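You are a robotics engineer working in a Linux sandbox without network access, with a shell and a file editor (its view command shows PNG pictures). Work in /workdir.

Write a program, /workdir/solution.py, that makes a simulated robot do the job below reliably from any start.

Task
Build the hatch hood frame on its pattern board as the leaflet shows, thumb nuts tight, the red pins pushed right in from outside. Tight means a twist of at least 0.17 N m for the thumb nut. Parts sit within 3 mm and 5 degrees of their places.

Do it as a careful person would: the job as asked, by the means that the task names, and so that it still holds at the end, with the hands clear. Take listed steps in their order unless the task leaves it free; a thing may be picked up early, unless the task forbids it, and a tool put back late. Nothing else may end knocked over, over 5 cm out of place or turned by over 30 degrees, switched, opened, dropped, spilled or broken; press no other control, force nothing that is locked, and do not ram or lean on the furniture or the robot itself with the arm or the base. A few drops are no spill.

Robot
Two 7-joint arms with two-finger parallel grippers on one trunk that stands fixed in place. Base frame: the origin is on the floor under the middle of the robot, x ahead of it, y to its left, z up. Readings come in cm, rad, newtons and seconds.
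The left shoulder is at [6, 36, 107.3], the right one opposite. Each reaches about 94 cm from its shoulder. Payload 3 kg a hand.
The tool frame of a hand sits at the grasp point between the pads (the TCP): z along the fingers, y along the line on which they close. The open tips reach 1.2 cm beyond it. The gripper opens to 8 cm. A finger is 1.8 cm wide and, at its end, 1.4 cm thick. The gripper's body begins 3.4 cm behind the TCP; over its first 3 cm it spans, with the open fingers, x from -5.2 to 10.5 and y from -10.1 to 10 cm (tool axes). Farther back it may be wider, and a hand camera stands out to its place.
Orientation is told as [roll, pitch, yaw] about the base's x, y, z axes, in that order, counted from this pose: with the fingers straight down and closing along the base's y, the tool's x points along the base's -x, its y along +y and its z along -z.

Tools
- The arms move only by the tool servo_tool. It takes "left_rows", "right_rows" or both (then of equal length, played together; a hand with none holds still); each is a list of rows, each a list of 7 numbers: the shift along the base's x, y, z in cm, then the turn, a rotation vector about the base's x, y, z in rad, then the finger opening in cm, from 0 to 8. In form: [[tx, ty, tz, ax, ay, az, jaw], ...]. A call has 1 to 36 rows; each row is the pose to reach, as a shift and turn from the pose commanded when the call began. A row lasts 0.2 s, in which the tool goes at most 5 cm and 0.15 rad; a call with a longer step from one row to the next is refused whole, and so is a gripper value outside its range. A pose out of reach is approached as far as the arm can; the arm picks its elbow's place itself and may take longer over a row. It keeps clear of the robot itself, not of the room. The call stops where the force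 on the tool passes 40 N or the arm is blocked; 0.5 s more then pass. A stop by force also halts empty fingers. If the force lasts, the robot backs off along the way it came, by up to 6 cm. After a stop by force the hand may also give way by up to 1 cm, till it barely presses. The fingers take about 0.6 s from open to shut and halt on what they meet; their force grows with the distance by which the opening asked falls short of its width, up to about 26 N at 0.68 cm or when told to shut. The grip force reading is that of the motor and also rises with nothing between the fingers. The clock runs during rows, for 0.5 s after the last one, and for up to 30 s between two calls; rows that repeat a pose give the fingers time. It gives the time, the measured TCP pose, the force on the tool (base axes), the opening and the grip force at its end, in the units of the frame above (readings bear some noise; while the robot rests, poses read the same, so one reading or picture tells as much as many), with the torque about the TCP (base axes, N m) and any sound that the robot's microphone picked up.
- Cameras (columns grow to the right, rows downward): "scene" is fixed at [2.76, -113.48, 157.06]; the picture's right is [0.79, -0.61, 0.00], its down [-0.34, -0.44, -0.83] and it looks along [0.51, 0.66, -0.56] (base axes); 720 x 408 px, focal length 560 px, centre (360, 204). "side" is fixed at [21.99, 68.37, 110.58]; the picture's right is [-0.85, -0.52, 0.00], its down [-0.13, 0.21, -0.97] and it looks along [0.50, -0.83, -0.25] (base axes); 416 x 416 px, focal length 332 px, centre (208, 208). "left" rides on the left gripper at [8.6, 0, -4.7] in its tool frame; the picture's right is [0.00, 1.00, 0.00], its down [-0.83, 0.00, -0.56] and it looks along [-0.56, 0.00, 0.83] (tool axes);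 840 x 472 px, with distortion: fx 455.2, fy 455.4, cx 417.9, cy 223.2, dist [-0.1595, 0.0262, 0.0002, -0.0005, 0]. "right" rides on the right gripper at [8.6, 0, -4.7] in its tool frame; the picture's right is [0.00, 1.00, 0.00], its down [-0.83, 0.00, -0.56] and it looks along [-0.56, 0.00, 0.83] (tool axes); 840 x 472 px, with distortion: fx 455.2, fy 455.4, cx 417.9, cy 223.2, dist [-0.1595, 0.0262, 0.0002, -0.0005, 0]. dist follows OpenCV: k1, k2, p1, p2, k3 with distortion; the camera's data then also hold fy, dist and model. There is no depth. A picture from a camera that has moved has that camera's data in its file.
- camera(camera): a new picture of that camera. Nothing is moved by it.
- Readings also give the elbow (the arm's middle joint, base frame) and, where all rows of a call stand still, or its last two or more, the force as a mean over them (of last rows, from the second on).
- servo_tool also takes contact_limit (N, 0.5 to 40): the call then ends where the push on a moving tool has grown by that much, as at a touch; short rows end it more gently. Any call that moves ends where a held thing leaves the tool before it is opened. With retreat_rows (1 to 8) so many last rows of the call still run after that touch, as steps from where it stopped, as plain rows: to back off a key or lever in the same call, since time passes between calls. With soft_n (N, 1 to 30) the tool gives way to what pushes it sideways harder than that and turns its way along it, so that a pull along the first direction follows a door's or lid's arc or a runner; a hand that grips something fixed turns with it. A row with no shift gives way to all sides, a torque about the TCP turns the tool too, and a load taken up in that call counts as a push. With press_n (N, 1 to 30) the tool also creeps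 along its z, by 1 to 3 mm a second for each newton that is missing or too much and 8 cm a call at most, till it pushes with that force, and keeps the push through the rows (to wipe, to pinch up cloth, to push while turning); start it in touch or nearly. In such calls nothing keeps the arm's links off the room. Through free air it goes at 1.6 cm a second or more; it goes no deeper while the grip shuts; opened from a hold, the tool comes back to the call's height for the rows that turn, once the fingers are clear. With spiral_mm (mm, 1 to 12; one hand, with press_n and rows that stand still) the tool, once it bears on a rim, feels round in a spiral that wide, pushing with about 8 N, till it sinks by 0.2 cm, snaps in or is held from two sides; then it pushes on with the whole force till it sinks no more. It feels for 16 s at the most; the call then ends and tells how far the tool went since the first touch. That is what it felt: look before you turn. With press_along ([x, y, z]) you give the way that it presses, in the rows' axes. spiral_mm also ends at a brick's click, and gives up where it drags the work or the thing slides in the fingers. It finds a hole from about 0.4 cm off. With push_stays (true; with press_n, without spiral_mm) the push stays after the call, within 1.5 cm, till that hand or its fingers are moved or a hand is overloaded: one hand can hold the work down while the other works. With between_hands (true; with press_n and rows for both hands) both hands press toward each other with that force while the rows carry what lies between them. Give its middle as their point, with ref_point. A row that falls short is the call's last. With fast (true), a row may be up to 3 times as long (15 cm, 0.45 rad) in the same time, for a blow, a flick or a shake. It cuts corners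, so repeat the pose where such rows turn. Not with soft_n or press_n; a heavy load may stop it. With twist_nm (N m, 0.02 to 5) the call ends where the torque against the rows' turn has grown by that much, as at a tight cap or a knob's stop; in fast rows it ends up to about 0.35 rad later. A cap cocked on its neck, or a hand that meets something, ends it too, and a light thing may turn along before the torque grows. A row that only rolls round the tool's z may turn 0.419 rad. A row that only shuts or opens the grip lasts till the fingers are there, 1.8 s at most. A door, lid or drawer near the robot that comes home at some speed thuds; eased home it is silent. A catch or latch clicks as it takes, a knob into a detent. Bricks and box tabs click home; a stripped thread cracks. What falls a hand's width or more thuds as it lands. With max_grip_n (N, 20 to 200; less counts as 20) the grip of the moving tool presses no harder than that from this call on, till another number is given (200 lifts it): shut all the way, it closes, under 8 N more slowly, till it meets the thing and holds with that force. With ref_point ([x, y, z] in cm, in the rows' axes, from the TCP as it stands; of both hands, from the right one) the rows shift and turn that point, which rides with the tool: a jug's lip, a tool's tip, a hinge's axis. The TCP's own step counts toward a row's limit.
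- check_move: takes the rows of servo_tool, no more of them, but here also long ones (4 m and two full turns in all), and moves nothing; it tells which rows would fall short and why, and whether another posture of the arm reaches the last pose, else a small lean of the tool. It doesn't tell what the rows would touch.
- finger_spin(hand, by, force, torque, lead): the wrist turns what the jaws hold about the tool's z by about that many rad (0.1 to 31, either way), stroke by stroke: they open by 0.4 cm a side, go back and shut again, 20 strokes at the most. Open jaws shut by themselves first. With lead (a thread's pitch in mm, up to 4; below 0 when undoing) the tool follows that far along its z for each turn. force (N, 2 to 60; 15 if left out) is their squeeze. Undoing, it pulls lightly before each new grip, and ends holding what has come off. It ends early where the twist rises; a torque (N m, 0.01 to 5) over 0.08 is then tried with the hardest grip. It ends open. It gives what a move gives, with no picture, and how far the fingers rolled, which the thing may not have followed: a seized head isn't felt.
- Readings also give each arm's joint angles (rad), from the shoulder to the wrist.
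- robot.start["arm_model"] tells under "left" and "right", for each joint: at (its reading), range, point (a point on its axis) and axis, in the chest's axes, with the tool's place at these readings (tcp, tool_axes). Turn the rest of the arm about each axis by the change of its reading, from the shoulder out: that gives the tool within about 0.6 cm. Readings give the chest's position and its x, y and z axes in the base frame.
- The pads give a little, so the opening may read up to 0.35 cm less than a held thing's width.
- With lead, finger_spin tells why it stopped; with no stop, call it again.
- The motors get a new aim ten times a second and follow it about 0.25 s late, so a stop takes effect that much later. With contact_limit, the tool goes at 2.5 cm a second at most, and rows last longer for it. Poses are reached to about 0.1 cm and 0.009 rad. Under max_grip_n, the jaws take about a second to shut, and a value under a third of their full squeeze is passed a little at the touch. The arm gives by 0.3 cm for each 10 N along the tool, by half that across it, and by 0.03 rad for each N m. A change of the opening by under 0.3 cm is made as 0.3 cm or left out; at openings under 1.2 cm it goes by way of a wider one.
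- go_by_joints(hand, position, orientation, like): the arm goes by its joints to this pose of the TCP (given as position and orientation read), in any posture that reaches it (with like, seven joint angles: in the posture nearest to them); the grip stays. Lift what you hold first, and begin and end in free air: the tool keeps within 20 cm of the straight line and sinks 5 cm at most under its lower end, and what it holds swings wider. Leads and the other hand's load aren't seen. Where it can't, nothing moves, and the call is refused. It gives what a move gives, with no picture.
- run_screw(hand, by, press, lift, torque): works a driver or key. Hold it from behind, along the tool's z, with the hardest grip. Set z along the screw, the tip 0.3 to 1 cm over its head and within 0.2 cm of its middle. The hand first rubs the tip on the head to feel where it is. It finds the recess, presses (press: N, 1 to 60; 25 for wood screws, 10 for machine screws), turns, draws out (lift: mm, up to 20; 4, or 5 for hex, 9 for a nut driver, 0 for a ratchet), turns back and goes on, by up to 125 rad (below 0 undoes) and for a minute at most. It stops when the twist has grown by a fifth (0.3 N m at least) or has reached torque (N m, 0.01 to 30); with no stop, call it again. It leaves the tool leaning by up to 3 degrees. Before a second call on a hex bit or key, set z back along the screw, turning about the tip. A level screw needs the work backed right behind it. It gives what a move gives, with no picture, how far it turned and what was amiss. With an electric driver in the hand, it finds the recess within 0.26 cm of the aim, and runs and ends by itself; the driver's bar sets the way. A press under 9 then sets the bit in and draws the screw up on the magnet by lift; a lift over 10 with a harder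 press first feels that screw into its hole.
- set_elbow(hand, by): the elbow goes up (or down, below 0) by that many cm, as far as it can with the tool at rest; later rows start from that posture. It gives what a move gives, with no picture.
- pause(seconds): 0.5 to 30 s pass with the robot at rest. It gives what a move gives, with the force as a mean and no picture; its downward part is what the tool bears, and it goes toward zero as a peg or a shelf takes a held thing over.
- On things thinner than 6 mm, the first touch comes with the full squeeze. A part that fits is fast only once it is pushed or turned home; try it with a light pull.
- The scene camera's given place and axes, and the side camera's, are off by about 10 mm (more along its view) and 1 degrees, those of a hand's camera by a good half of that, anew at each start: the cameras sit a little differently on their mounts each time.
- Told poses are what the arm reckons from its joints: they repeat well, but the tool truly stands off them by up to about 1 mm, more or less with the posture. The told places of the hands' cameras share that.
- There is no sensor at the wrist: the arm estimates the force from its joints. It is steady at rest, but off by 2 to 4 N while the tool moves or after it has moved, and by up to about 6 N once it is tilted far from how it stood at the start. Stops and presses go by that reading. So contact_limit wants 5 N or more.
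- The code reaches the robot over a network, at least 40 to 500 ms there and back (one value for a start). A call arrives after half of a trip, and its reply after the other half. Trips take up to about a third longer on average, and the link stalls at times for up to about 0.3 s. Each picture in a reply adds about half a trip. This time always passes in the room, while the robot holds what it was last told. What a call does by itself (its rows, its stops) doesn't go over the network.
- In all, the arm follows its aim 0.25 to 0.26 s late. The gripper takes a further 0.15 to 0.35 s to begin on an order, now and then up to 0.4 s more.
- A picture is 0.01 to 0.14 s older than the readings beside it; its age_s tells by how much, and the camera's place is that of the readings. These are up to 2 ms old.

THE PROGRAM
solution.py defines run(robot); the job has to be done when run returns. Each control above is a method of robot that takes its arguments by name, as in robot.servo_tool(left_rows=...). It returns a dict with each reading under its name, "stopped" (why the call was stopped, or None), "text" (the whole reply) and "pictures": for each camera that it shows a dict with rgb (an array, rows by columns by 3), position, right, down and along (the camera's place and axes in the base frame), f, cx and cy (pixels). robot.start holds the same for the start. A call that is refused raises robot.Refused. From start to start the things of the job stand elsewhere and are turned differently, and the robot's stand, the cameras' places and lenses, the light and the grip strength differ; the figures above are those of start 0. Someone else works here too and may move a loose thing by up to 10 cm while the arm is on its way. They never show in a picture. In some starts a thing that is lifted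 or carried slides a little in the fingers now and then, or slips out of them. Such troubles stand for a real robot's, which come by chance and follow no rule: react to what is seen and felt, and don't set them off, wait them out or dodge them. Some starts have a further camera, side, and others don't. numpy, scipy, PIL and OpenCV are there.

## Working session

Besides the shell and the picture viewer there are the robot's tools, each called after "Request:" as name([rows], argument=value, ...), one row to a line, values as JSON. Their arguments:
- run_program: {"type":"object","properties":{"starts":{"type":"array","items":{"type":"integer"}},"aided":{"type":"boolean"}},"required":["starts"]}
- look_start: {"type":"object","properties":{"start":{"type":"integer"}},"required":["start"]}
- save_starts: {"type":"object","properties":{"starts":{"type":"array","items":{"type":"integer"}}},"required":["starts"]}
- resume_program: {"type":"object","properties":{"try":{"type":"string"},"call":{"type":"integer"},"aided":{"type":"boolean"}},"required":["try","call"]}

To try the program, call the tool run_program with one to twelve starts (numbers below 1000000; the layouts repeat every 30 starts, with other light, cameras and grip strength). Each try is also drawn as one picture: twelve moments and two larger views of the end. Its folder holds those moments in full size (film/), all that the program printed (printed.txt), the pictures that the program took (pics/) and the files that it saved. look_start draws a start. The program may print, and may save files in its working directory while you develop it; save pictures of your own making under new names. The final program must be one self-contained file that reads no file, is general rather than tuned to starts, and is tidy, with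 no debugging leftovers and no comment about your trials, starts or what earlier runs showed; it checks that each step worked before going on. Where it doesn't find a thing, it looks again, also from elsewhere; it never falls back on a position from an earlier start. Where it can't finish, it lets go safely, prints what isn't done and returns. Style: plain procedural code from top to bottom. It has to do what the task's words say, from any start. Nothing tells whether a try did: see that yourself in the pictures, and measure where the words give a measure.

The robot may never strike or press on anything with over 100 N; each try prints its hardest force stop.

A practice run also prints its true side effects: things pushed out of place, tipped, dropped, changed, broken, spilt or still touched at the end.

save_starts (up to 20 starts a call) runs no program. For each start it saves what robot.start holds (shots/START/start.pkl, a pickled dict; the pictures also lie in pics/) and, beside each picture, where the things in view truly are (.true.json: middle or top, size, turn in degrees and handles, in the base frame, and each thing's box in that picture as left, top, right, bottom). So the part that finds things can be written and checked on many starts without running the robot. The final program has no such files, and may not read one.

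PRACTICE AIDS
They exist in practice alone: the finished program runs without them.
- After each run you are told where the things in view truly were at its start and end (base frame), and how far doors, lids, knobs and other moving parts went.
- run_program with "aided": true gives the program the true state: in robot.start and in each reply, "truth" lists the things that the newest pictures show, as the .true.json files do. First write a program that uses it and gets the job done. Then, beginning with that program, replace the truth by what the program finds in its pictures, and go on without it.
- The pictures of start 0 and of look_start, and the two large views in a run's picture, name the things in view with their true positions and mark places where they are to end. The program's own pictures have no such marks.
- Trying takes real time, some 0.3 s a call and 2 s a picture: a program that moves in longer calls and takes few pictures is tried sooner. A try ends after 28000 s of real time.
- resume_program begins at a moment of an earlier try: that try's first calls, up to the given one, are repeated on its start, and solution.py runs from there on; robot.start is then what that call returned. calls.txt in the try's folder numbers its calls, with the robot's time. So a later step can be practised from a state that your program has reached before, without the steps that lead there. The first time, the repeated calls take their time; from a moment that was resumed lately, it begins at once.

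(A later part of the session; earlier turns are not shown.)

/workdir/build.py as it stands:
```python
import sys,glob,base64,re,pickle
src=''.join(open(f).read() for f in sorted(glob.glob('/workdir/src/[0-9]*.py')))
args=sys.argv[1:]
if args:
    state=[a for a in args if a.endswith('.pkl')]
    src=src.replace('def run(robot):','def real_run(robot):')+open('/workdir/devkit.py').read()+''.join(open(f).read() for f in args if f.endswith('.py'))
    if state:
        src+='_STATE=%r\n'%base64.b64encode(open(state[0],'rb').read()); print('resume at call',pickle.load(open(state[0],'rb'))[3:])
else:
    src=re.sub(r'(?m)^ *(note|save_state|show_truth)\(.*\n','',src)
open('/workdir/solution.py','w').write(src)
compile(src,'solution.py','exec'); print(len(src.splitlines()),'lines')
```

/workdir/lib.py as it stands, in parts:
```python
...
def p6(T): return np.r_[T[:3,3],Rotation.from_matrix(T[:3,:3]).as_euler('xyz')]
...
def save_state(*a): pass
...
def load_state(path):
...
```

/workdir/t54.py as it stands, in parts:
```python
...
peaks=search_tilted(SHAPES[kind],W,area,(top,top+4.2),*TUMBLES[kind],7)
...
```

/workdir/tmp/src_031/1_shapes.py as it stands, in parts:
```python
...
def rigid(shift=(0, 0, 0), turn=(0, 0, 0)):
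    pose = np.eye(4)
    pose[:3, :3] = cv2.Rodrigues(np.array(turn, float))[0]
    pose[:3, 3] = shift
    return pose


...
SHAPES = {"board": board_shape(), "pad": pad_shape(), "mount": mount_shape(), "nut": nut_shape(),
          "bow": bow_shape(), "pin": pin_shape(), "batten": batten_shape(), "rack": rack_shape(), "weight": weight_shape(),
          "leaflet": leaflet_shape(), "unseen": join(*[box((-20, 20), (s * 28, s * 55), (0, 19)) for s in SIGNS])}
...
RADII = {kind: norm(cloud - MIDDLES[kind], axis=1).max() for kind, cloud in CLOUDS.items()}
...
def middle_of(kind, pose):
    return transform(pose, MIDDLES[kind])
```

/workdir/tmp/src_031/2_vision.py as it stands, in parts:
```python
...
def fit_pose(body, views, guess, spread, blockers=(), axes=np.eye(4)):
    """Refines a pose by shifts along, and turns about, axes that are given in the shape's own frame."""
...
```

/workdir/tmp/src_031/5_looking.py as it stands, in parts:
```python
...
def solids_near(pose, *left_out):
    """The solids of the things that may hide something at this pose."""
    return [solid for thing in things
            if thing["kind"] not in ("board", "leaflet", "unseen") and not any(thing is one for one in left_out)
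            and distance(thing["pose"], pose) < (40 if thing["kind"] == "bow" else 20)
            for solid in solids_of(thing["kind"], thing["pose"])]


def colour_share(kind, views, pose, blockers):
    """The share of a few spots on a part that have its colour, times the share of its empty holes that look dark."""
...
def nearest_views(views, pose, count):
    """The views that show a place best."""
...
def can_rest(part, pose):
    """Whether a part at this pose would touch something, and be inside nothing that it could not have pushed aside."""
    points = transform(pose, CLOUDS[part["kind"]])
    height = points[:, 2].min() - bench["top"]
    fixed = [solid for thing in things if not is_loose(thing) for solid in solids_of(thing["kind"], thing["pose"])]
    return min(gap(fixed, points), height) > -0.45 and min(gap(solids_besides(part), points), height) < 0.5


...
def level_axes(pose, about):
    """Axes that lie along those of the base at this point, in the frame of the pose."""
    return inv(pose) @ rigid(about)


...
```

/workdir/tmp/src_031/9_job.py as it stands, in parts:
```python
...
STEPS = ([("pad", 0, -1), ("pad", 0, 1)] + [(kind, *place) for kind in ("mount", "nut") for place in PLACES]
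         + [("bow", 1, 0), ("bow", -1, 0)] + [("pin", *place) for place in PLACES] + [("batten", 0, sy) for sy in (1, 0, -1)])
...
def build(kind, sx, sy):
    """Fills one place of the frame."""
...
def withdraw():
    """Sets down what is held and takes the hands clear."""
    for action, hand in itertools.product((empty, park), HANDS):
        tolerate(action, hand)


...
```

```bash
cd /workdir; cat src/9_job.py; cat devkit.py; cat exp/full.py exp/go.py; cat lib.py; cat t53.py t54.py
```

```text
# ---------------------------------------------------------------- the job

PLACES = [(1, 1), (1, -1), (-1, 1), (-1, -1)]
STEPS = ([("pad", 0, -1), ("pad", 0, 1)] + [(kind, *place) for kind in ("mount", "nut") for place in PLACES]
         + [("bow", 1, 0), ("bow", -1, 0)] + [("pin", *place) for place in PLACES] + [("batten", 0, sy) for sy in (1, 0, -1)])


def built(kind, near):
    """The built part of this kind that is nearest to a place on the board."""
    return min((thing for thing in things if thing["kind"] == kind and thing["built"]),
               key=lambda thing: norm(thing["pose"][:3, 3] - transform(bench["board"], near)))


def fork_of(pose):
    return transform(pose, (FORK_OFFSET, 0, PLATE_THICKNESS))


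def mount_pose(sx, sy, leeway):
    """A mount's pose that shares the misfit between the stud and the pad's peg.

    As far as the leeway allows, its fork is a bow's width from the one opposite.
    """
    stud = (sx * STUD_X, sy * STUD_Y, PAD_THICKNESS)
    on_stud = bench["board"] @ flat(*stud, (sx < 0) * pi)
    peg = min(transform(inv(on_stud) @ built("pad", stud)["pose"], [(s * 8.3, 0, PAD_THICKNESS) for s in SIGNS]) - 2.5 * X, key=norm)
    forks = [fork_of(inv(on_stud) @ thing["pose"]) for thing in things if thing["kind"] == "mount" and thing["built"]]
    fork = np.clip(sum(y - FORK_SPACING * np.sign(y) for x, y, _ in forks if x > 0 and abs(y) > STUD_Y), -leeway, leeway)
    share = 2.5 / FORK_OFFSET
    hole = (peg[1] - share * fork) / (2 - share)
    return on_stud @ flat(peg[0] / 2, hole, 0, (fork - hole) / FORK_OFFSET)


def goals_for(kind, sx, sy):
    """The poses in which a part may fill its place, by the parts that it sits on, and the way out from there."""
    board, stud = bench["board"], (sx * STUD_X, sy * STUD_Y, PAD_THICKNESS)
    if kind == "pad":
        return [{"pose": board @ flat(0, sy * STUD_Y, 0, yaw), "way": 3.5 * Z, "aside": (0, -4.5 * sy, 1.5)} for yaw in (0, pi)]
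    if kind == "mount":
        return [{"pose": mount_pose(sx, sy, 0.06), "way": 2.3 * Z}]
    if kind == "nut":
        return [{"pose": board @ rigid(stud) @ rigid(1.3 * Z), "way": 1.0 * Z}]
    if kind == "bow":
        left, right = (fork_of(built("mount", (sx * STUD_X, s * STUD_Y, 0))["pose"]) for s in SIGNS)
        return [{"pose": frame((left + right) / 2, Z, s * (left - right)), "way": 3.3 * Z} for s in SIGNS]
    if kind == "pin":
        side = sx * sy
        pose = built("mount", stud)["pose"] @ flat(FORK_OFFSET, side * FORK_HALF_WIDTH, PIN_HEIGHT, -side * pi / 2)
        return [{"pose": pose @ rigid(turn=roll * X), "way": -2.9 * pose[:3, 0]} for roll in np.arange(-7, 8) / 10]
    pegs = []
    for s in SIGNS:
        bow = built("bow", (s * 11, 0, 0))["pose"]
        x, y, _ = transform(bow, (0, sy * PEG_SPACING * np.sign(bow[:3, 1] @ board[:3, 1]), BOW_HEIGHT + 1))
        pegs.append(np.array([x, y, board[2, 3] + PAD_THICKNESS + PLATE_THICKNESS + BOW_HEIGHT + 1]))
    return [{"pose": frame(np.mean(pegs, 0), Z, s * cross(Z, pegs[0] - pegs[1])), "way": 2 * Z} for s in SIGNS]


def best_move(moves):
    """The cheapest move for which there is a way, or None."""
    return next((option[1:] for option in sorted(moves, key=lambda option: option[0])[:25] if has_way(*option[1:])), None)


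def choose(parts, goals):
    """The next move: straight to a goal, else to a resting place, else to right a fallen part. The hand's own camera comes first."""
    for uses, relay in itertools.product((["fit"], ["fit", "watched"]), (False, True)):
        if choice := best_move([option for part in parts for option in plan(part, goals, uses, resting_places(part) if relay else ())]):
            return choice
    fallen = [part for part in parts if tilt_of(part["pose"]) > 0.01]
    return (best_move([option for part in fallen for option in plan_righting(part)])
            or best_move([option for part in fallen if part["kind"] == "bow" for option in plan_propping(part)]))


def next_move(loose, handled, goals):
    """A part that has been handled is kept to, as it may lie in the way. With no move left, failed ones are tried again, or room is made."""
    choice = choose([part for part in loose if part is handled], goals) or choose(loose, goals)
    if not choice and failures:
        failures.clear()
        return next_move(loose, handled, goals)
    return choice or best_move([option for part in loose for option in plan_clearing(part)])


def check_built(part, viewer, pose):
    """Measures a part that has been let go, and counts it as built if it sits at the pose."""
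    kind, about, views = part["kind"], pose[:3, 3], [look(viewer)]
    if kind == "bow":
        park(OTHER[viewer])
        spots = transform(pose, [(0, s * 9, z) for s in SIGNS for z in (3, 16)])
        views += filter(None, [observe(viewer, spots, (25, 31, 37), views, 0.3, part)])
    if kind in ("nut", "pin"):
        part["pose"] = pose
    spread = np.array([0.1, 0.1, 0.05, 0.03 if kind == "pin" else 0.005, 0.005, 0.02])
    seen = measure(part, [anchor(view, about) for view in views], np.eye(4), spread, spread * (4, 4, 10, 6, 6, 3))
    note("built", kind, seen, *misfit(part, pose))
    show_truth(kind)
    if not seen or not sits_at(part, pose):
        raise Trouble(f"the {kind} does not sit right")
    if kind in ("pad", "mount"):
        offset = inv(pose) @ part["pose"]
        part["pose"] = pose @ flat(*offset[:2, 3], 0, yaw_of(offset))
    elif kind != "bow":
        part["pose"] = pose
    part["built"] = True


def true_up(sx, sy):
    """Sets a mount right by its fork before it is clamped, unless the fork stands well enough for the bow. The second of a pair has to match the first."""
    mount, tolerance = built("mount", (sx * STUD_X, sy * STUD_Y, 0)), 0.13 if sy > 0 else 0.06
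    pose = mount_pose(sx, sy, 0.0 if sy > 0 else 0.2)
    pairs = [(hand, k) for hand in HANDS for k, grip in enumerate(GRIPS["mount"]) if grip["use"] in ("fit", "watched")]
    costs = usable_grips("mount", {"pose": pose, "way": 0.5 * Z}, pairs, clouds(mount))
    if not costs:
        raise Trouble("there is no room to take hold of the fork")
    hand, k = min(costs, key=costs.get)
    grip, correction = GRIPS["mount"][k], np.zeros(3)
    park(OTHER[hand])
    rig["opening"][hand] = grip["opening"]
    travel(hand, backed_off(pose @ grip["pose"]))
    for attempt in range(6):
        view = anchor(look(hand), pose[:3, 3], mount)
        if not measure(mount, [view], rigid(FORK_OFFSET * X), [0.05, 0.08, 0, 0, 0, 0.02], [0.1, 0.3, 0, 0, 0, 0.06]):
            raise Trouble("the mount was not seen")
        error = (fork_of(pose) - fork_of(mount["pose"])) @ pose[:3, 1]
        note("fork", sx, sy, hand, error, p6(inv(pose) @ mount["pose"]))
        if abs(error) < tolerance:
            return
        correction += 0.7 * error * pose[:3, 1] if attempt else view["drift"]
        if feel_toward(hand, shifted(pose @ grip["pose"], correction), 12, 1.0) < 0.3:
            set_fingers(hand, 0.0, max_grip_n=200)
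        let_go(hand, grip)
    raise Trouble("the fork does not stay where it is set")


def finish(part, viewer, goal):
    """Tightens a part that has been put in if it is a nut, and checks it."""
    pose = goal["pose"]
    if part["kind"] == "nut":
        pose = part["pose"] = shifted(pose, -0.8 * Z)
        viewer = tighten(part)
    check_built(part, viewer, pose)


def carry_out(part, hand, grip, goal):
    """Takes a part to its goal, or to a stop on the way there."""
    part["hints"] = [part["pose"], goal["pose"]]
    park(OTHER[hand])
    take(part, hand, grip)
    if "final" in goal:
        fit_in(part, hand, grip, goal)
        finish(part, OTHER[hand] if part["kind"] == "bow" else hand, goal)
    else:
        put_down(part, hand, grip, goal["pose"])
        if grip["use"] == "right" or not sees_resting(part, hand, grip):
            find_again(part)


def recover(part, goal, may_stay):
    """After a mishap, frees the hands and finds the part. If it is at its final place after all, it is finished there."""
    for hand in HANDS:
        empty(hand)
    viewer = find_again(part)
    (shift, turn), way = misfit(part, goal["pose"]), unit(goal["way"])
    if "final" in goal and norm(cross(shift, way)) < 0.45 and norm(turn) < 0.2 and -2.2 < shift @ way < 1.2:
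        if part["kind"] == "nut" or may_stay and abs(shift @ way) < 0.35:
            finish(part, viewer, goal)
        elif part["kind"] == "pin":
            part.update(pose=shifted(goal["pose"], -(shift @ way) * way), way=goal["way"])


def tolerate(action, *arguments):
    """Does something without which the rest can still go on."""
    try:
        action(*arguments)
    except Trouble as trouble:
        print(f"Going on, although {trouble}.")
        note("TROUBLE tolerated", trouble)


def build(kind, sx, sy):
    """Fills one place of the frame."""
    loose = [thing for thing in things if thing["kind"] == kind and not thing["built"]]
    goals, part, mishaps = [{**goal, "final": True} for goal in goals_for(kind, sx, sy)], None, 0
    failures.clear()
    for _ in range(20):
        try:
            if mishaps:
                recover(part, target, mishaps == 1)
                mishaps = 0
            elif choice := next_move(loose, part, goals):
                part, hand, grip, target = choice
                poses = [place["pose"] @ grip["pose"] for place in (part, target)]
                if kind == "nut" and "final" in target:
                    tolerate(true_up, sx, sy)
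                note("=====plan", kind, sx, sy, hand, grip["use"], p6(grip["pose"]), "from", p6(part["pose"]), "to", p6(target["pose"]), "final" in target)
                carry_out(part, hand, grip, target)
            else:
                break
        except Trouble as trouble:
            print(f"Trying again, as {trouble}.")
            note("TROUBLE", trouble)
            show_truth(kind)
            save_state("t%d" % rig["readings"]["time_s"])
            if not mishaps:
                failures.append((hand, min(poses, key=lambda pose: distance(pose, tool(hand)))))
            mishaps += 1
        if part["built"]:
            return
        if mishaps > 3:
            break
    raise Trouble(f"no way was found to fit a {kind}")


def withdraw():
    """Sets down what is held and takes the hands clear."""
    for action, hand in itertools.product((empty, park), HANDS):
        tolerate(action, hand)


def run(robot):
    rig.update(robot=robot, readings=dict(robot.start), view={}, opening=dict.fromkeys(HANDS, 8.0),
               held=dict.fromkeys(HANDS), camera_error=dict.fromkeys(HANDS, np.eye(4)),
               bias=dict.fromkeys(HANDS, np.zeros(3)), camera_offsets={hand: [] for hand in HANDS})
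    rig["pose"] = {hand: read_pose(hand) for hand in HANDS}
    things.clear()
    done = 0
    try:
        survey()
        save_state("s0")
        for step in STEPS:
            build(*step)
            done += 1
            save_state("s%d" % done)
        print("The frame is built.")
    except Exception as error:
        note("CRASH", __import__("traceback").format_exc())
        save_state("crash")
        left = [kind for kind, _, _ in STEPS[done:]]
        print(f"Stopped, as {error}. Not fitted:", ", ".join(f"{left.count(kind)} x {kind}" for kind in dict.fromkeys(left)))
    if things:
        withdraw()

# ======== development harness ========
import pickle as _pickle, time as _time, base64 as _b64, copy as _copy
np.set_printoptions(suppress=True,linewidth=200,precision=3)
def p6(T): return np.r_[T[:3,3],Rotation.from_matrix(T[:3,:3]).as_euler('xyz')]
_DEV={'pics':0,'fits':[],'base':0}
class Recorder:
    def __init__(s,robot): s._r=robot; s.start=robot.start; s.Refused=robot.Refused; s.log=[('start',{},s._slim(robot.start))]
    def _slim(s,r):
        r=dict(r); r['pictures']={k:{**v,'rgb':None} for k,v in r.get('pictures',{}).items()}; return r
    def __getattr__(s,name):
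        f=getattr(s._r,name)
        def g(**kw):
            try: r=f(**kw)
            except s.Refused as e:
                s.log.append((name,kw,str(e))); raise
            if name=='camera': _DEV['pics']+=1
            s.log.append((name,kw,s._slim(r)))
            if r.get('stopped') or 'sound' in r.get('text','').lower() or 'hear' in r.get('text','').lower(): note('!!',name,(r.get('stopped') or '')[:110],[l[:120] for l in r.get('text','').split('\n') if 'sound' in l.lower() or 'hear' in l.lower()])
            return r
        return g
    def save(s):
        _pickle.dump(s.log,open('log.pkl','wb'))
def note(*a):
    with open('notes.txt','a') as f:
        print('%4d %6.0f p%d'%(_DEV['base']+len(rig['robot'].log)-1,rig['readings']['time_s'],_DEV['pics']),*[round(x,3) if isinstance(x,float) else x for x in a],file=f)
def save_state(name):
    keep={k:v for k,v in rig.items() if k not in('robot','view')}
    keep['readings']={k:v for k,v in keep['readings'].items() if k not in('pictures','truth','text')}
    rig['robot'].save(); _pickle.dump((keep,things,bench,_DEV['base']+len(rig['robot'].log)-1),open(name+'.pkl','wb')); note('STATE',name)
def load_state(robot):
    keep,th,be,n=_pickle.loads(_b64.b64decode(_STATE)); rig.update(keep,robot=robot,view={}); things[:]=th; bench.update(be); _DEV['base']=n
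    rig.setdefault('bias',dict.fromkeys(HANDS,np.zeros(3)))
    if 'covered' not in bench:
        P=np.vstack([transform(t['pose'],CLOUDS[t['kind']]) for t in things])[:,:2]; bench['covered']=(P.min(0),P.max(0))
    for t in things:
        t.setdefault('hints',[])
        if t['kind']=='nut': t['way']=LIFTS['nut']*Z
        t.setdefault('way',(3.3 if t['kind'] in('pad','bow') else 2.3)*Z)
        if not t['built'] and t['kind'] in GRIPS: t['pose']=rested(t['kind'],t['pose'])
    for h in HANDS: look(h)
def show_truth(kind):
    note('truth',*['%s/%s'%(t['centre'],t.get('yaw')) for t in rig['readings'].get('truth') or [] if t['name'].endswith(kind)])
_make_view=make_view
def make_view(p):
    v=_make_view(p); v['pic']=_DEV['pics']; return v
_fit_pose=fit_pose
def _keep(x):
    with open('fits.pkl','ab') as f: _pickle.dump(x,f)
def fit_pose(body,views,guess,spread,blockers=(),pivot=np.eye(4)):
    r=_fit_pose(body,views,guess,spread,blockers,pivot)
    if len(views)<=3:
        kind=[k for k in SHAPES if SHAPES[k] is body]
        _keep(dict(kind=kind[0] if kind else 'assembly',body=None if kind else {'edges':body['edges'].astype(np.float32),'solids':body['solids']},views=[{**v,'image':None} for v in views],guess=guess,spread=spread,blockers=list(blockers),pivot=pivot,result=r,call=_DEV['base']+len(rig['robot'].log)-1))
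    return r
def dev_begin(robot):
    rig.update(robot=robot,readings=dict(robot.start),opening={h:8.0 for h in HANDS},held={h:None for h in HANDS},
               camera_error={h:np.eye(4) for h in HANDS},camera_offsets={h:[] for h in HANDS},view={},bias={h:np.zeros(3) for h in HANDS})
    rig['pose']={h:read_pose(h) for h in HANDS}
    for h in HANDS:
        if h in robot.start.get('pictures',{}): view_from(h,robot.start['pictures'][h])
def run(robot):
    rec=Recorder(robot)
    try: dev_run(rec)
    except Exception as e:
        import traceback; note('CRASH',traceback.format_exc()); print('CRASH',repr(e)[:150]); save_state('crash')
    finally:
        import resource; rec.save(); note('cpu',{k:v for k,v in __import__('os').environ.items() if 'THREADS' in k},cv2.getNumThreads(),_time.process_time(),'MB',resource.getrusage(resource.RUSAGE_SELF).ru_maxrss//1024)
def dev_run(robot):
    real_run(robot)
def dev_run(robot):
    load_state(robot)
    n=sum(t['built'] for t in things)-1
    for k in range(n,len(STEPS)):
        build(*STEPS[k]); save_state('s%d'%(k+1))
    withdraw()
import glob,pickle
for f in sorted(glob.glob('/workdir/src/[0-9]*.py')):
    exec(compile(open(f).read(),f,'exec'))
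np.set_printoptions(suppress=True,linewidth=200,precision=3)
from mont import mont
def overlay(view,body,pose,zoom=2,pad=15,blockers=(),crop=True,col=(0,255,0),im=None):
    P,_=visible_edges(view,body,pose,blockers); uv=project(view,transform(inv(view['eye'])@pose,P))
    img=np.clip(view['image'],0,255).astype(np.uint8)[...,::-1]
    lo,hi=np.array([0,0]),np.array(img.shape[1::-1])
    if crop and len(uv): lo=np.maximum(uv.min(0)-pad,0).astype(int); hi=np.minimum(uv.max(0)+pad,hi).astype(int)
    if im is None: im=cv2.resize(img[lo[1]:hi[1],lo[0]:hi[0]],None,fx=zoom,fy=zoom,interpolation=cv2.INTER_CUBIC)
    for u in (uv-lo+.5)*zoom-.5: cv2.circle(im,(int(u[0]*16),int(u[1]*16)),14,col,-1,cv2.LINE_AA,4)
    return im
def p6(T): return np.r_[T[:3,3],Rotation.from_matrix(T[:3,:3]).as_euler('xyz')]
def load_views(run):
    from PIL import Image
    V=pickle.load(open(f'/workdir/runs/{run}/views.pkl','rb'))
    files=[f for f in sorted(glob.glob(f'/workdir/runs/{run}/pics/*.png')) if not f.split('/')[-1].startswith('000_')]
    for v,f in zip(V,files):
        v['image']=cv2.GaussianBlur(np.array(Image.open(f).convert('RGB')).astype(np.float32),(0,0),0.7)
        v['gradients']=[cv2.Scharr(v['image'],-1,dx,1-dx,scale=1/32) for dx in (1,0)]
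    return V
def note(*a): print(*[round(x,3) if isinstance(x,float) else x for x in a])
def save_state(*a): pass
def show_truth(*a): pass
def load_state(path):
    s=pickle.load(open(f'/workdir/runs/{path}.pkl','rb')); rig.update(s[0]); things[:]=s[1]; bench.update(s[2])
    rig.setdefault('bias',dict.fromkeys(HANDS,np.zeros(3)))
    for t in things:
        t.setdefault('hints',[])
        if t['kind']=='nut': t['way']=LIFTS['nut']*Z
        t.setdefault('way',(3.3 if t['kind'] in('pad','bow') else 2.3)*Z)
        if not t['built'] and t['kind'] in GRIPS: t['pose']=rested(t['kind'],t['pose'])
    blank={'image':np.zeros((472,840,3)),'focal':np.array([455.,455.]),'centre':np.array([418.,223.]),'dist':np.array([-0.16,0.026,0,0,0])}
    rig['view']={h:blank for h in HANDS}
def pic_files(run):
    n=sum(c[0]=='camera' for c in pickle.load(open(f'/workdir/runs/{run}/log.pkl','rb')))
    return all_pics(run)[-n:]
def all_pics(run): return [f for f in sorted(glob.glob(f'/workdir/runs/{run}/pics/*.png'),key=lambda f:int(f.split('/')[-1].split('_')[0])) if not f.split('/')[-1].startswith('000_')]
def fill(run,v):
    from PIL import Image
    v['image']=np.array(Image.open(pic_files(run)[v['pic']-1]).convert('RGB'))
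    return v
def load_fits(run):
    F=[]
    with open(f'/workdir/runs/{run}/fits.pkl','rb') as f:
        while True:
            try: x=pickle.load(f)
            except EOFError: return F
            F+=x if isinstance(x,list) else [x]
def replay_views(run,upto=10**9,frm=0):
    """all camera views of a run, rebuilt from its log"""
    from PIL import Image
    L=pickle.load(open(f'/workdir/runs/{run}/log.pkl','rb')); files=pic_files(run)
    rig['readings']=dict(L[0][2]); rig.setdefault('camera_error',dict.fromkeys(HANDS,np.eye(4))); rig.setdefault('view',{}); V=[]; n=0
    for i,(name,kw,r) in enumerate(L[1:upto+1],1):
        if isinstance(r,str): continue
        rig['readings'].update(r)
        if name=='camera':
            n+=1
            if i<frm: continue
            h=kw['camera']; rig['pose']={k:read_pose(k) for k in HANDS}
            v=view_from(h,{**r['pictures'][h],'rgb':np.array(Image.open(files[n-1]).convert('RGB'))}); v['pic']=n; v['call']=i; v['toolpose']=read_pose(h); v['truth']=r.get('truth'); V.append(v)
    return V
# t53.py run state kind picfrom picto size : likeliest_pose offline
from lib import *
import sys,time
run,st,kind=sys.argv[1:4]; a,b,size=map(int,sys.argv[4:7])
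load_state(run+'/'+st); part=[h for h in rig['held'].values() if h] or [t for t in things if t['kind']==kind and t['hints'] and not t['built']]; part=part[0]
for h in HANDS:
    if rig['held'][h]: part['pose']=tool(h)@part['in_hand']
V=[v for v in replay_views(run) if a<=v['pic']<=b]
import lib; _n=note; C=[]; lib.note=lambda *a: C.append(a)
t=time.time(); q,p=likeliest_pose(part,V,bench_area(middle_of(kind,part['pose']),size+RADII[kind])); print('%.0fs'%(time.time()-t),q,p6(p) if q else None,middle_of(kind,p) if q else '')
for c in sorted(C,key=lambda c:-c[1])[:4]: _n(*c)
print([ (t['centre'],t['yaw'],t['tilt']) for t in V[-1]['truth'] or [] if t['name'].endswith(kind)])
if q:
    mont([overlay(v,SHAPES[kind],p,zoom=2,pad=40) for v in V[-4:]],'/workdir/tmp/m.png',2,1.0)
    part['pose']=tidied(kind,p); rig['held']=dict.fromkeys(HANDS); n=sum(t['built'] for t in things)-1
    t=time.time(); ch=next_move([part],part,[{**g,'final':1} for g in goals_for(*STEPS[n])])
    if ch:
        pt,h,g,goal=ch; print(pt['kind'],h,g['use'],'width',g['width'],'take-z',(pt['pose']@g['pose'])[:3,2].round(2),'put-z',(goal['pose']@g['pose'])[:3,2].round(2),'new tilt %.2f fall %.2f'%(tilt_of(goal['pose']),lowest(solids_of(kind,goal['pose']))-floor_under(middle_of(kind,goal['pose']))),'%.0fs'%(time.time()-t))
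    else: print('no plan')
from lib import *
import lib,time
run='030_start33'; load_state(run+'/t646'); part=rig['held']['right']; part['pose']=tool('right')@part['in_hand']; kind='mount'
print(p6(part['pose']),[p6(t['pose']) for t in things if t['kind']=='batten'])
V=[v for v in replay_views(run) if 83<=v['pic']<=86]; W=[without_known(v,part) for v in V]
for roll in (-0.6,0.6):
    p=flat(67,-34.5,76.2,pi)@rigid(turn=roll*X)@rigid((-2.7,0,-1.64))
    r=refined(part,W,p); r=refined(part,W,r[2]); print(r[:2],p6(r[2]))
    if roll<0: best=r[2]
mont([overlay(v,SHAPES[kind],best,zoom=4,pad=30) for v in W],'/workdir/tmp/m.png',2,1.0)
top=bench['top']; area=bench_area(middle_of(kind,part['pose']),12+RADII[kind]); print(area)
peaks=search_tilted(SHAPES[kind],W,area,(top,top+4.2),*TUMBLES[kind],7)
peaks.sort(key=lambda p:-p[0]); print(len(peaks),[p[0] for p in peaks[:250:10]])
for i,(s,p) in enumerate(peaks):
    if distance(p,best)<1 and norm(turn_between(p,best))<0.4: print(i,s,p6(p))
```

```bash
cd /workdir; cat exp/one.py; cat > exp/to12.py <<'EOF'
def dev_run(robot):
    load_state(robot)
    n=sum(t['built'] for t in things)-1
    for k in range(n,12):
        build(*STEPS[k]); save_state('s%d'%(k+1))
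    withdraw()
EOF
python build.py exp/to12.py runs/030_start29/s6.pkl; ls runs | tail -30; df -h /workdir | tail -1
```

```text
def dev_run(robot):
    load_state(robot)
    k=sum(t['built'] for t in things)-1
    build(*STEPS[k]); save_state('s%d'%(k+1))
    withdraw()
resume at call (205,)
2243 lines
020_start18
020_start19
020_start20
020_start21
020_start22
020_start23
020_start24
020_start25
020_start26
021_start20
022_start20
023_start20
024_start22
025_start22
026_start22
027_start22
028_start22
029_start22
030_start27
030_start28
030_start29
030_start30
030_start31
030_start32
030_start33
030_start34
030_start35
030_start36
030_start37
030_start38
/dev/vda        252G   16G   67G  19% /
```

Request:
resume_program(try="030_start29", call=205, aided=true)

```text
start 29: the program ran to its end; ended at 1509 s after 505 calls; force stops 1, the hardest at 40 N; side effects: none; picture: runs/031_start29/film.png
truly, at the start (base frame, cm): teak pad middle [72.5, 11.5, 75.0], turned -89.0 degrees; teak pad middle [74.0, 18.0, 75.0], turned -90.0 degrees; deck mount middle [69.9, -51.2, 75.6], turned -154.0 degrees; quick pin middle [56.7, -15.6, 74.7], turned 176.0 degrees; deck mount middle [61.1, -51.5, 75.6], turned 129.0 degrees; quick pin middle [55.9, -24.4, 74.7], turned 179.0 degrees; deck mount middle [88.9, -53.6, 75.6], turned 152.0 degrees; quick pin middle [57.4, -32.5, 74.7], turned -150.0 degrees; deck mount middle [78.9, -52.5, 75.6], turned -95.0 degrees; quick pin middle [56.7, -42.1, 74.7], turned 162.0 degrees; hood bow middle [74.0, 32.1, 83.6], turned 0.0 degrees; hood bow middle [74.0, 24.9, 83.6], turned 0.0 degrees; roof batten middle [76.0, -32.4, 74.5], turned -90.0 degrees; roof batten middle [84.8, -38.0, 74.5],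 turned -88.0 degrees; roof batten middle [79.2, -44.2, 74.5], turned -91.0 degrees; thumb nut middle [57.6, 18.6, 75.0], turned -62.0 degrees
truly, at the end (base frame, cm): teak pad middle [75.8, -24.1, 76.2], turned -90.0 degrees; teak pad middle [75.8, 1.9, 76.2], turned -90.0 degrees; deck mount middle [84.3, 1.9, 78.0], turned -90.0 degrees; quick pin middle [56.7, -15.6, 74.7], turned 176.0 degrees; deck mount middle [67.4, 2.0, 78.0], turned 90.0 degrees; quick pin middle [55.9, -24.4, 74.7], turned 179.0 degrees; deck mount middle [67.2, -24.0, 78.0], turned 90.0 degrees; quick pin middle [57.4, -32.5, 74.7], turned -150.0 degrees; deck mount middle [84.3, -24.0, 78.0], turned -90.0 degrees; quick pin middle [56.7, -42.1, 74.7], turned 162.0 degrees; hood bow middle [86.8, -11.0, 85.7], turned -90.0 degrees; hood bow middle [64.8, -11.0, 85.7], turned -90.0 degrees; roof batten middle [76.0, -32.4, 74.5], turned -90.0 degrees; roof batten middle [84.8, -38.0, 74.5], turned -88.0 degrees; roof batten middle [79.2, -44.2, 74.5], turned -91.0 degrees; thumb nut middle [70.0, 2.0, 77.9], turned -83.0 degrees
```

```bash
cd /workdir; grep -E "=====plan|TROUBLE|built|seated|found|fork|CRASH|pushed|!!" runs/031_start29/notes.txt | grep -v "cand" | cut -c1-210
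```

```text
 211    484 p3 fork 1 1 left 0.011 [ 0.002 -0.042  0.     0.     0.     0.006]
 211    484 p3 =====plan nut 1 1 left fit [ 0.     0.     1.9    3.142 -0.25  -0.393] from [60.997  5.496 73.89   0.     0.     0.   ] to [81.556  1.999 77.59   0.     0.     0.002] True
 223    503 p6 pushed -0.105
 224    503 p7 seated [-0.048 -0.031  0.152] [-0.001 -0.001  0.   ]
 360    782 p9 built nut True [-0.008 -0.06  -0.009] [-0. -0.  0.]
 363    796 p10 fork 1 -1 right -0.102 [-0.007  0.012  0.     0.     0.     0.017]
 368    804 p11 fork 1 -1 right 0.076 [-0.041 -0.119  0.     0.     0.     0.008]
 373    811 p12 fork 1 -1 right 0.022 [-0.058 -0.064  0.     0.     0.     0.008]
 373    811 p12 =====plan nut 1 -1 right fit [0.    0.    1.9   3.142 0.    0.393] from [57.741 -7.235 73.89   0.     0.     0.   ] to [ 81.602 -24.001  77.59    0.      0.      0.002] True
 385    835 p15 pushed -0.2
 386    835 p16 seated [-0.067 -0.029  0.198] [-0.013  0.026  0.   ]
 456    974 p18 built nut True [-0.002  0.029 -0.005] [ 0.001 -0.     0.   ]
 461    992 p19 fork -1 1 left 0.01 [-0.042  0.006  0.     0.     0.    -0.003]
 461    992 p19 =====plan nut -1 1 left fit [0.    0.    1.9   3.142 0.    0.393] from [57.484 18.621 73.89   0.     0.     0.   ] to [69.956  1.979 77.59   0.     0.     0.002] True
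 472   1010 p22 pushed -0.14
 473   1010 p23 seated [-0.086 -0.055  0.2  ] [-0.01   0.028  0.   ]
 546   1152 p25 built nut True [-0.003 -0.017 -0.003] [-0.    -0.001  0.   ]
 549   1166 p26 fork -1 -1 right -0.224 [0.1   0.048 0.    0.    0.    0.034]
 554   1174 p27 fork -1 -1 right -0.056 [0.099 0.003 0.    0.    0.    0.01 ]
 554   1174 p27 =====plan nut -1 -1 right fit [0.    0.    1.9   3.142 0.    2.749] from [56.431  1.781 73.89   0.     0.     0.   ] to [ 70.002 -24.021  77.59    0.      0.      0.002] True
 568   1200 p31 pushed -0.122
 569   1200 p32 seated [ 0.085 -0.015  0.169] [-0.012 -0.029  0.   ]
 639   1344 p34 built nut True [-0.007  0.042 -0.008] [ 0.001  0.    -0.   ]
 639   1344 p34 =====plan bow 1 0 left watched [ 0.     0.    15.     3.142  0.     1.571] from [73.923 32.044 74.69   0.     0.     1.574] to [57.254  2.957 73.89   0.     0.     0.002] False
 651   1386 p36 =====plan bow 1 0 right watched [ 0.    -2.75  15.    -2.742  0.    -1.571] from [57.207  2.766 73.89   0.     0.     0.   ] to [ 86.778 -11.033  76.79    0.      0.     -0.001] True
 672   1427 p41 pushed -0.062
 673   1427 p42 seated [-0.074 -0.053  0.048] [-0.004  0.001 -0.   ]
 679   1438 p44 built bow True [-0.027 -0.068 -0.008] [-0.001  0.003 -0.003]
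 679   1438 p44 =====plan bow -1 0 left watched [ 0.     0.    15.     3.142  0.     1.571] from [73.944 24.845 74.69   0.     0.     1.574] to [ 64.779 -11.068  76.79    0.      0.     -0.004] True
 702   1487 p51 pushed 0.006
 703   1487 p52 seated [-0.087  0.105  0.006] [0.006 0.003 0.002]
 709   1501 p54 built bow True [-0.007 -0.012 -0.017] [0.004 0.    0.004]
```

```bash
cd /workdir; export OMP_NUM_THREADS=1 OPENBLAS_NUM_THREADS=1; cat >> t54.py <<'EOF'
lib.note=lambda *a:None
import pickle
for i,(s,p) in enumerate(peaks[:100]):
    b=nearest_views(W, rigid(middle_of(kind, p)), 4)
    t=time.time(); cr=can_rest(part,p); cs=colour_share(kind,b,p,[]); t1=time.time()-t
    t=time.time(); _,q,n=fit_pose(SHAPES[kind],b,p,0.12*np.repeat([1,1/RADII[kind]],3),solids_near(p,part),level_axes(p,middle_of(kind,p))); t2=time.time()-t
    print(i,s,middle_of(kind,p).round(1),p6(p)[3:].round(1),cr,round(cs,2),'q %.2f n %d  %.2f %.2f'%(q,n,t1,t2))
EOF
time python t54.py 2>&1 | tail -105
```

```text
371 131 [ 69.16  -34.138  75.13   -0.35   -0.12    3.12 ]
372 131 [ 69.611 -33.375  75.776  -0.35    0.12   -3.043]
636 123 [ 69.671 -33.572  75.376  -0.35    0.12    3.12 ]
735 120 [ 69.583 -33.547  75.295  -0.7    -0.24    3.12 ]
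892 115 [ 69.203 -33.397  75.295  -0.7    -0.24   -3.043]
0 169 [ 76.8 -36.1  81.9] [ 0.  -0.6  3. ] False 1.0 q 0.10 n 502  0.03 0.16
1 169 [ 63.3 -35.8  76.3] [ 0.  -0.2  0. ] True 0.17 q 0.15 n 983  0.07 0.19
2 167 [ 65.9 -34.7  76.7] [ 0.  -0.2 -2.9] False 0.71 q 0.16 n 1102  0.07 0.19
3 165 [ 64.5 -35.8  76.7] [ 0.  -0.2  3.1] True 0.14 q 0.17 n 1074  0.07 0.19
4 162 [ 65.9 -35.   77.2] [ 1.4  0.5 -3. ] True 1.0 q 0.16 n 895  0.03 0.18
5 162 [ 68.5 -34.4  77.6] [ 1.8 -0.4  3.1] True 1.0 q 0.21 n 832  0.03 0.18
6 161 [ 66.2 -35.8  78.1] [ 0.  -0.4  0. ] True 0.33 q 0.14 n 964  0.07 0.19
7 161 [ 66.2 -35.8  77.9] [ 0.  -0.2  0. ] False 0.17 q 0.13 n 1037  0.07 0.19
8 159 [ 76.5 -35.3  81.4] [ 0.  -0.5  0. ] False 1.0 q 0.11 n 729  0.03 0.19
9 159 [ 63.3 -35.8  76.3] [ 0.  -0.2 -0. ] True 0.17 q 0.15 n 1000  0.07 0.19
10 159 [ 65.3 -35.5  77.1] [ 0.   0.5 -3. ] True 1.0 q 0.14 n 982  0.03 0.19
11 158 [ 76.8 -35.3  81.5] [ 0.  -0.6  0. ] False 1.0 q 0.09 n 717  0.03 0.18
12 158 [ 65.3 -35.5  76.9] [0.  0.2 3. ] True 0.11 q 0.12 n 965  0.07 0.19
13 158 [ 63.6 -35.5  77.3] [ 0.   0.2 -0.2] False 0.38 q 0.15 n 1164  0.07 0.19
14 158 [ 63.6 -35.5  77.2] [ 0.   0.4 -0.2] True 0.38 q 0.16 n 1120  0.07 0.20
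15 158 [ 63.3 -35.8  77.1] [0.  0.5 0. ] True 1.0 q 0.17 n 1199  0.03 0.20
16 158 [ 65.6 -35.5  76.9] [0.  0.6 3. ] True 1.0 q 0.17 n 1044  0.03 0.21
17 158 [ 65.3 -35.5  77.3] [ 0.   0.6 -3. ] True 1.0 q 0.15 n 949  0.03 0.21
18 157 [ 74.5 -34.1  81.9] [ 0.  -0.6  0.1] False 1.0 q 0.10 n 978  0.03 0.22
19 157 [ 76.5 -37.   81.9] [ 0.  -0.6 -0.2] False 1.0 q 0.06 n 618  0.03 0.19
20 157 [ 65.6 -34.1  75.9] [ 0.  0. -3.] True 1.0 q 0.20 n 1084  0.08 0.21
21 157 [ 63.6 -36.1  77.3] [0.  0.6 0.1] True 1.0 q 0.17 n 1197  0.03 0.22
22 156 [ 81.9 -27.8  81.9] [ 0.  -0.6  3. ] True 1.0 q 0.34 n 393  0.03 0.12
23 156 [ 77.1 -35.3  81.9] [ 0.  -0.6 -3. ] False 1.0 q 0.09 n 592  0.03 0.18
24 156 [ 81.9 -27.5  81.5] [ 0.  -0.6 -3. ] True 1.0 q 0.26 n 306  0.03 0.11
25 156 [ 77.6 -35.3  81.4] [ 0.  -0.5  3.1] False 1.0 q 0.10 n 578  0.03 0.18
26 156 [ 65.6 -34.4  76.1] [ 0.  -0.1 -2.9] False 0.38 q 0.18 n 1116  0.08 0.21
27 156 [ 63.3 -35.8  77.1] [ 0.   0.5 -0. ] True 1.0 q 0.16 n 1132  0.03 0.21
28 156 [ 79.1 -23.   79.9] [3.1 0.4 2. ] False 1.0 q 0.09 n 282  0.03 0.12
29 156 [ 79.6 -25.   80.1] [3.1 0.5 1.4] False 1.0 q 0.09 n 329  0.03 0.14
30 155 [ 79.9 -27.5  80.6] [-1.4 -0.4  0. ] False 0.73 q 0.17 n 378  0.03 0.17
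31 155 [ 77.1 -35.5  82.3] [-0.4 -0.6  0.1] False 1.0 q 0.19 n 751  0.03 0.20
32 155 [ 69.3 -34.4  79.9] [ 0.  -0.6 -0. ] False 1.0 q 0.17 n 863  0.03 0.20
33 155 [ 66.2 -35.8  78.6] [ 0.  -0.5  0. ] True 1.0 q 0.14 n 954  0.03 0.21
34 155 [ 63.3 -35.8  77.2] [0.  0.4 0. ] True 0.12 q 0.17 n 1144  0.08 0.21
35 155 [ 64.8 -34.7  76.8] [ 0.   0.4 -2.9] True 0.22 q 0.13 n 1009  0.08 0.20
36 155 [ 66.2 -35.   76.5] [ 1.4  0.4 -3. ] True 1.0 q 0.16 n 905  0.03 0.20
37 155 [ 66.2 -35.   77. ] [ 1.4  0.6 -3. ] True 1.0 q 0.14 n 906  0.03 0.19
38 154 [ 69.6 -34.4  79.8] [ 0.  -0.5 -0. ] False 1.0 q 0.14 n 901  0.03 0.20
39 154 [ 76.5 -35.3  81.4] [ 0.  -0.5 -0. ] False 1.0 q 0.11 n 754  0.03 0.19
40 154 [ 67.1 -35.8  79.1] [ 0.  -0.2 -0. ] False 0.5 q 0.16 n 1035  0.08 0.20
41 153 [ 77.6 -33.8  82.3] [-0.3 -0.6 -3. ] False 1.0 q 0.07 n 513  0.03 0.18
42 153 [ 64.8 -35.8  76.5] [ 0.   0.2 -3. ] True 0.22 q 0.12 n 1075  0.08 0.20
43 153 [ 65.3 -35.5  77.1] [0.  0.5 3. ] True 1.0 q 0.14 n 938  0.03 0.20
44 153 [ 65.9 -34.4  76.9] [1.4 0.4 3.1] True 1.0 q 0.20 n 990  0.03 0.20
45 153 [ 82.8 -26.1  79.4] [3.1 0.6 0.4] True 1.0 q 0.20 n 261  0.03 0.12
46 152 [ 74.2 -35.3  82.4] [-1.4 -0.6 -0.2] False 1.0 q 0.06 n 826  0.03 0.20
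47 152 [ 64.8 -35.8  77.4] [ 0.  -0.5 -3. ] True 1.0 q 0.14 n 1034  0.03 0.20
48 152 [ 63.1 -35.8  77.3] [ 0.  -0.4  0. ] True 0.17 q 0.17 n 1083  0.08 0.20
49 152 [ 64.5 -35.8  77.3] [ 0.  -0.4 -3. ] True 0.29 q 0.15 n 1130  0.05 0.18
50 152 [ 65.3 -35.8  76.9] [0.  0.2 0. ] True 0.25 q 0.14 n 1199  0.07 0.20
51 152 [ 65.1 -36.4  76.8] [0.  0.4 3. ] True 0.11 q 0.13 n 1144  0.08 0.20
52 152 [ 67.6 -35.8  78.3] [0.  0.5 3.1] False 1.0 q 0.13 n 1075  0.03 0.20
53 151 [ 75.9 -34.1  82.4] [-1.4 -0.6  0. ] False 1.0 q 0.10 n 731  0.03 0.19
54 151 [ 79.3 -27.5  80.7] [-1.4 -0.5 -0. ] True 0.62 q 0.15 n 456  0.03 0.15
55 151 [ 80.2 -27.5  80.6] [-1.4 -0.4 -0. ] False 0.86 q 0.15 n 345  0.02 0.15
56 151 [ 64.8 -35.5  77.3] [ 0.  -0.4  3. ] True 0.14 q 0.17 n 988  0.08 0.20
57 151 [ 65.3 -35.8  77.7] [-0.  -0.4 -0. ] True 0.33 q 0.16 n 929  0.08 0.20
58 151 [ 63.3 -35.8  77.3] [-0.   0.6 -0. ] True 1.0 q 0.18 n 1158  0.03 0.20
59 151 [ 65.9 -34.4  76.8] [1.4 0.5 3.1] True 1.0 q 0.19 n 962  0.03 0.20
60 151 [ 66.2 -34.7  77. ] [1.4 0.6 3.1] True 1.0 q 0.16 n 1048  0.03 0.20
61 150 [ 76.2 -35.5  81.8] [-0.3 -0.5  0.1] False 1.0 q 0.15 n 814  0.03 0.20
62 150 [ 77.1 -37.   81. ] [ 0.  -0.5 -3. ] False 1.0 q 0.05 n 672  0.03 0.18
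63 150 [ 67.6 -35.8  78.4] [0.  0.4 3.1] False 0.11 q 0.12 n 1150  0.07 0.20
64 150 [ 77.3 -37.   82.4] [ 1.4 -0.6  0.1] False 1.0 q 0.15 n 495  0.03 0.18
65 150 [ 66.2 -34.7  76.3] [ 1.7  0.4 -3. ] True 1.0 q 0.21 n 856  0.03 0.19
66 150 [ 65.9 -35.   77.3] [ 1.7  0.5 -2.9] True 1.0 q 0.19 n 733  0.03 0.19
67 150 [ 79.3 -23.5  79.7] [3.1 0.5 2. ] False 1.0 q 0.06 n 278  0.03 0.15
68 150 [ 63.9 -35.5  78.9] [3.1 1.5 3.1] False 0.94 q 0.12 n 786  0.03 0.17
69 150 [ 63.9 -35.5  78.9] [3.1 1.5 3.1] False 0.94 q 0.13 n 786  0.02 0.17
70 149 [ 74.8 -34.1  82.2] [-1.8 -0.6  0. ] False 1.0 q 0.16 n 730  0.03 0.19
71 149 [ 79.6 -27.3  80.4] [-1.4 -0.6 -0. ] True 0.73 q 0.17 n 423  0.03 0.17
72 149 [ 79.3 -27.5  80.7] [-1.4 -0.5  0. ] True 0.56 q 0.15 n 460  0.03 0.17
73 149 [ 75.1 -34.1  81.4] [-1.4 -0.4  0.1] False 1.0 q 0.09 n 796  0.03 0.19
74 149 [ 69.1 -34.4  79.7] [-0.  -0.4 -0. ] False 0.33 q 0.17 n 1010  0.07 0.20
75 149 [ 65.3 -35.5  76.9] [ 0.  -0.1  3. ] True 0.12 q 0.15 n 1149  0.07 0.20
76 149 [ 63.6 -36.1  75.9] [0.  0.  0.1] True 0.5 q 0.15 n 1145  0.07 0.21
77 149 [ 77.6 -35.3  81.8] [ 0.4 -0.5  2.6] False 1.0 q 0.07 n 571  0.03 0.18
78 149 [ 78.8 -22.7  80.7] [3.1 0.1 2. ] False 1.0 q 0.09 n 253  0.03 0.13
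79 149 [ 73.9 -33.5  81.3] [3.1 0.5 3.1] False 1.0 q 0.12 n 389  0.03 0.17
80 148 [ 80.2 -27.5  81.6] [-1.4 -0.6  0. ] False 0.79 q 0.18 n 341  0.03 0.17
81 148 [ 75.1 -35.3  81.9] [-1.4 -0.5 -0.2] False 1.0 q 0.07 n 757  0.03 0.19
82 148 [ 68.2 -34.4  76.5] [-1.4  0.4 -0. ] True 1.0 q 0.18 n 1080  0.03 0.19
83 148 [ 81.9 -26.4  81.4] [-0.3 -0.5 -2.6] False 1.0 q 0.41 n 374  0.03 0.10
84 148 [ 81.9 -26.4  81.4] [ 0.  -0.5  3.1] True 1.0 q 0.27 n 383  0.03 0.11
85 148 [ 65.9 -34.7  76.3] [ 1.4 -0.1  3.1] True 1.0 q 0.20 n 1007  0.03 0.20
86 148 [ 65.6 -35.   76.3] [ 1.4 -0.1 -3. ] True 1.0 q 0.18 n 933  0.03 0.20
87 147 [ 65.6 -34.1  75.8] [-0.7  0.   3.1] True 1.0 q 0.46 n 963  0.03 0.21
88 147 [ 75.1 -33.   81.5] [-0.4 -0.6 -0. ] False 1.0 q 0.09 n 931  0.03 0.21
89 147 [ 67.3 -36.1  76.8] [0.  0.4 0. ] True 0.12 q 0.14 n 1197  0.08 0.21
90 147 [ 67.9 -35.8  78.5] [0.  0.6 3.1] False 1.0 q 0.13 n 1046  0.03 0.20
91 147 [ 68.2 -34.4  77.7] [ 1.8 -0.5  3.1] True 1.0 q 0.20 n 824  0.03 0.19
92 147 [ 65.9 -35.   76.8] [ 1.8  0.2 -2.9] True 1.0 q 0.15 n 787  0.03 0.14
93 146 [ 65.9 -35.5  76.8] [-1.8  0.6  3. ] True 1.0 q 0.11 n 773  0.03 0.19
94 146 [ 67.6 -34.7  76.3] [-1.4  0.2  0.1] True 1.0 q 0.16 n 1013  0.03 0.20
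95 146 [ 65.6 -33.3  76.5] [-1.4  0.4 -3. ] True 1.0 q 0.21 n 929  0.03 0.20
96 146 [ 76.8 -36.4  80.9] [ 0.  -0.4  3. ] False 1.0 q 0.10 n 748  0.08 0.19
97 146 [ 68.5 -34.4  78.3] [ 0.  -0.2 -3. ] False 0.17 q 0.12 n 1098  0.08 0.20
98 146 [ 63.6 -36.1  76.2] [-0.   0.1  0.1] True 0.47 q 0.15 n 1183  0.07 0.20
99 146 [ 62.5 -35.8  76.5] [0.  0.2 0.1] True 0.12 q 0.17 n 1011  0.07 0.19
real	0m44.032s
user	0m42.769s
sys	0m0.532s
```

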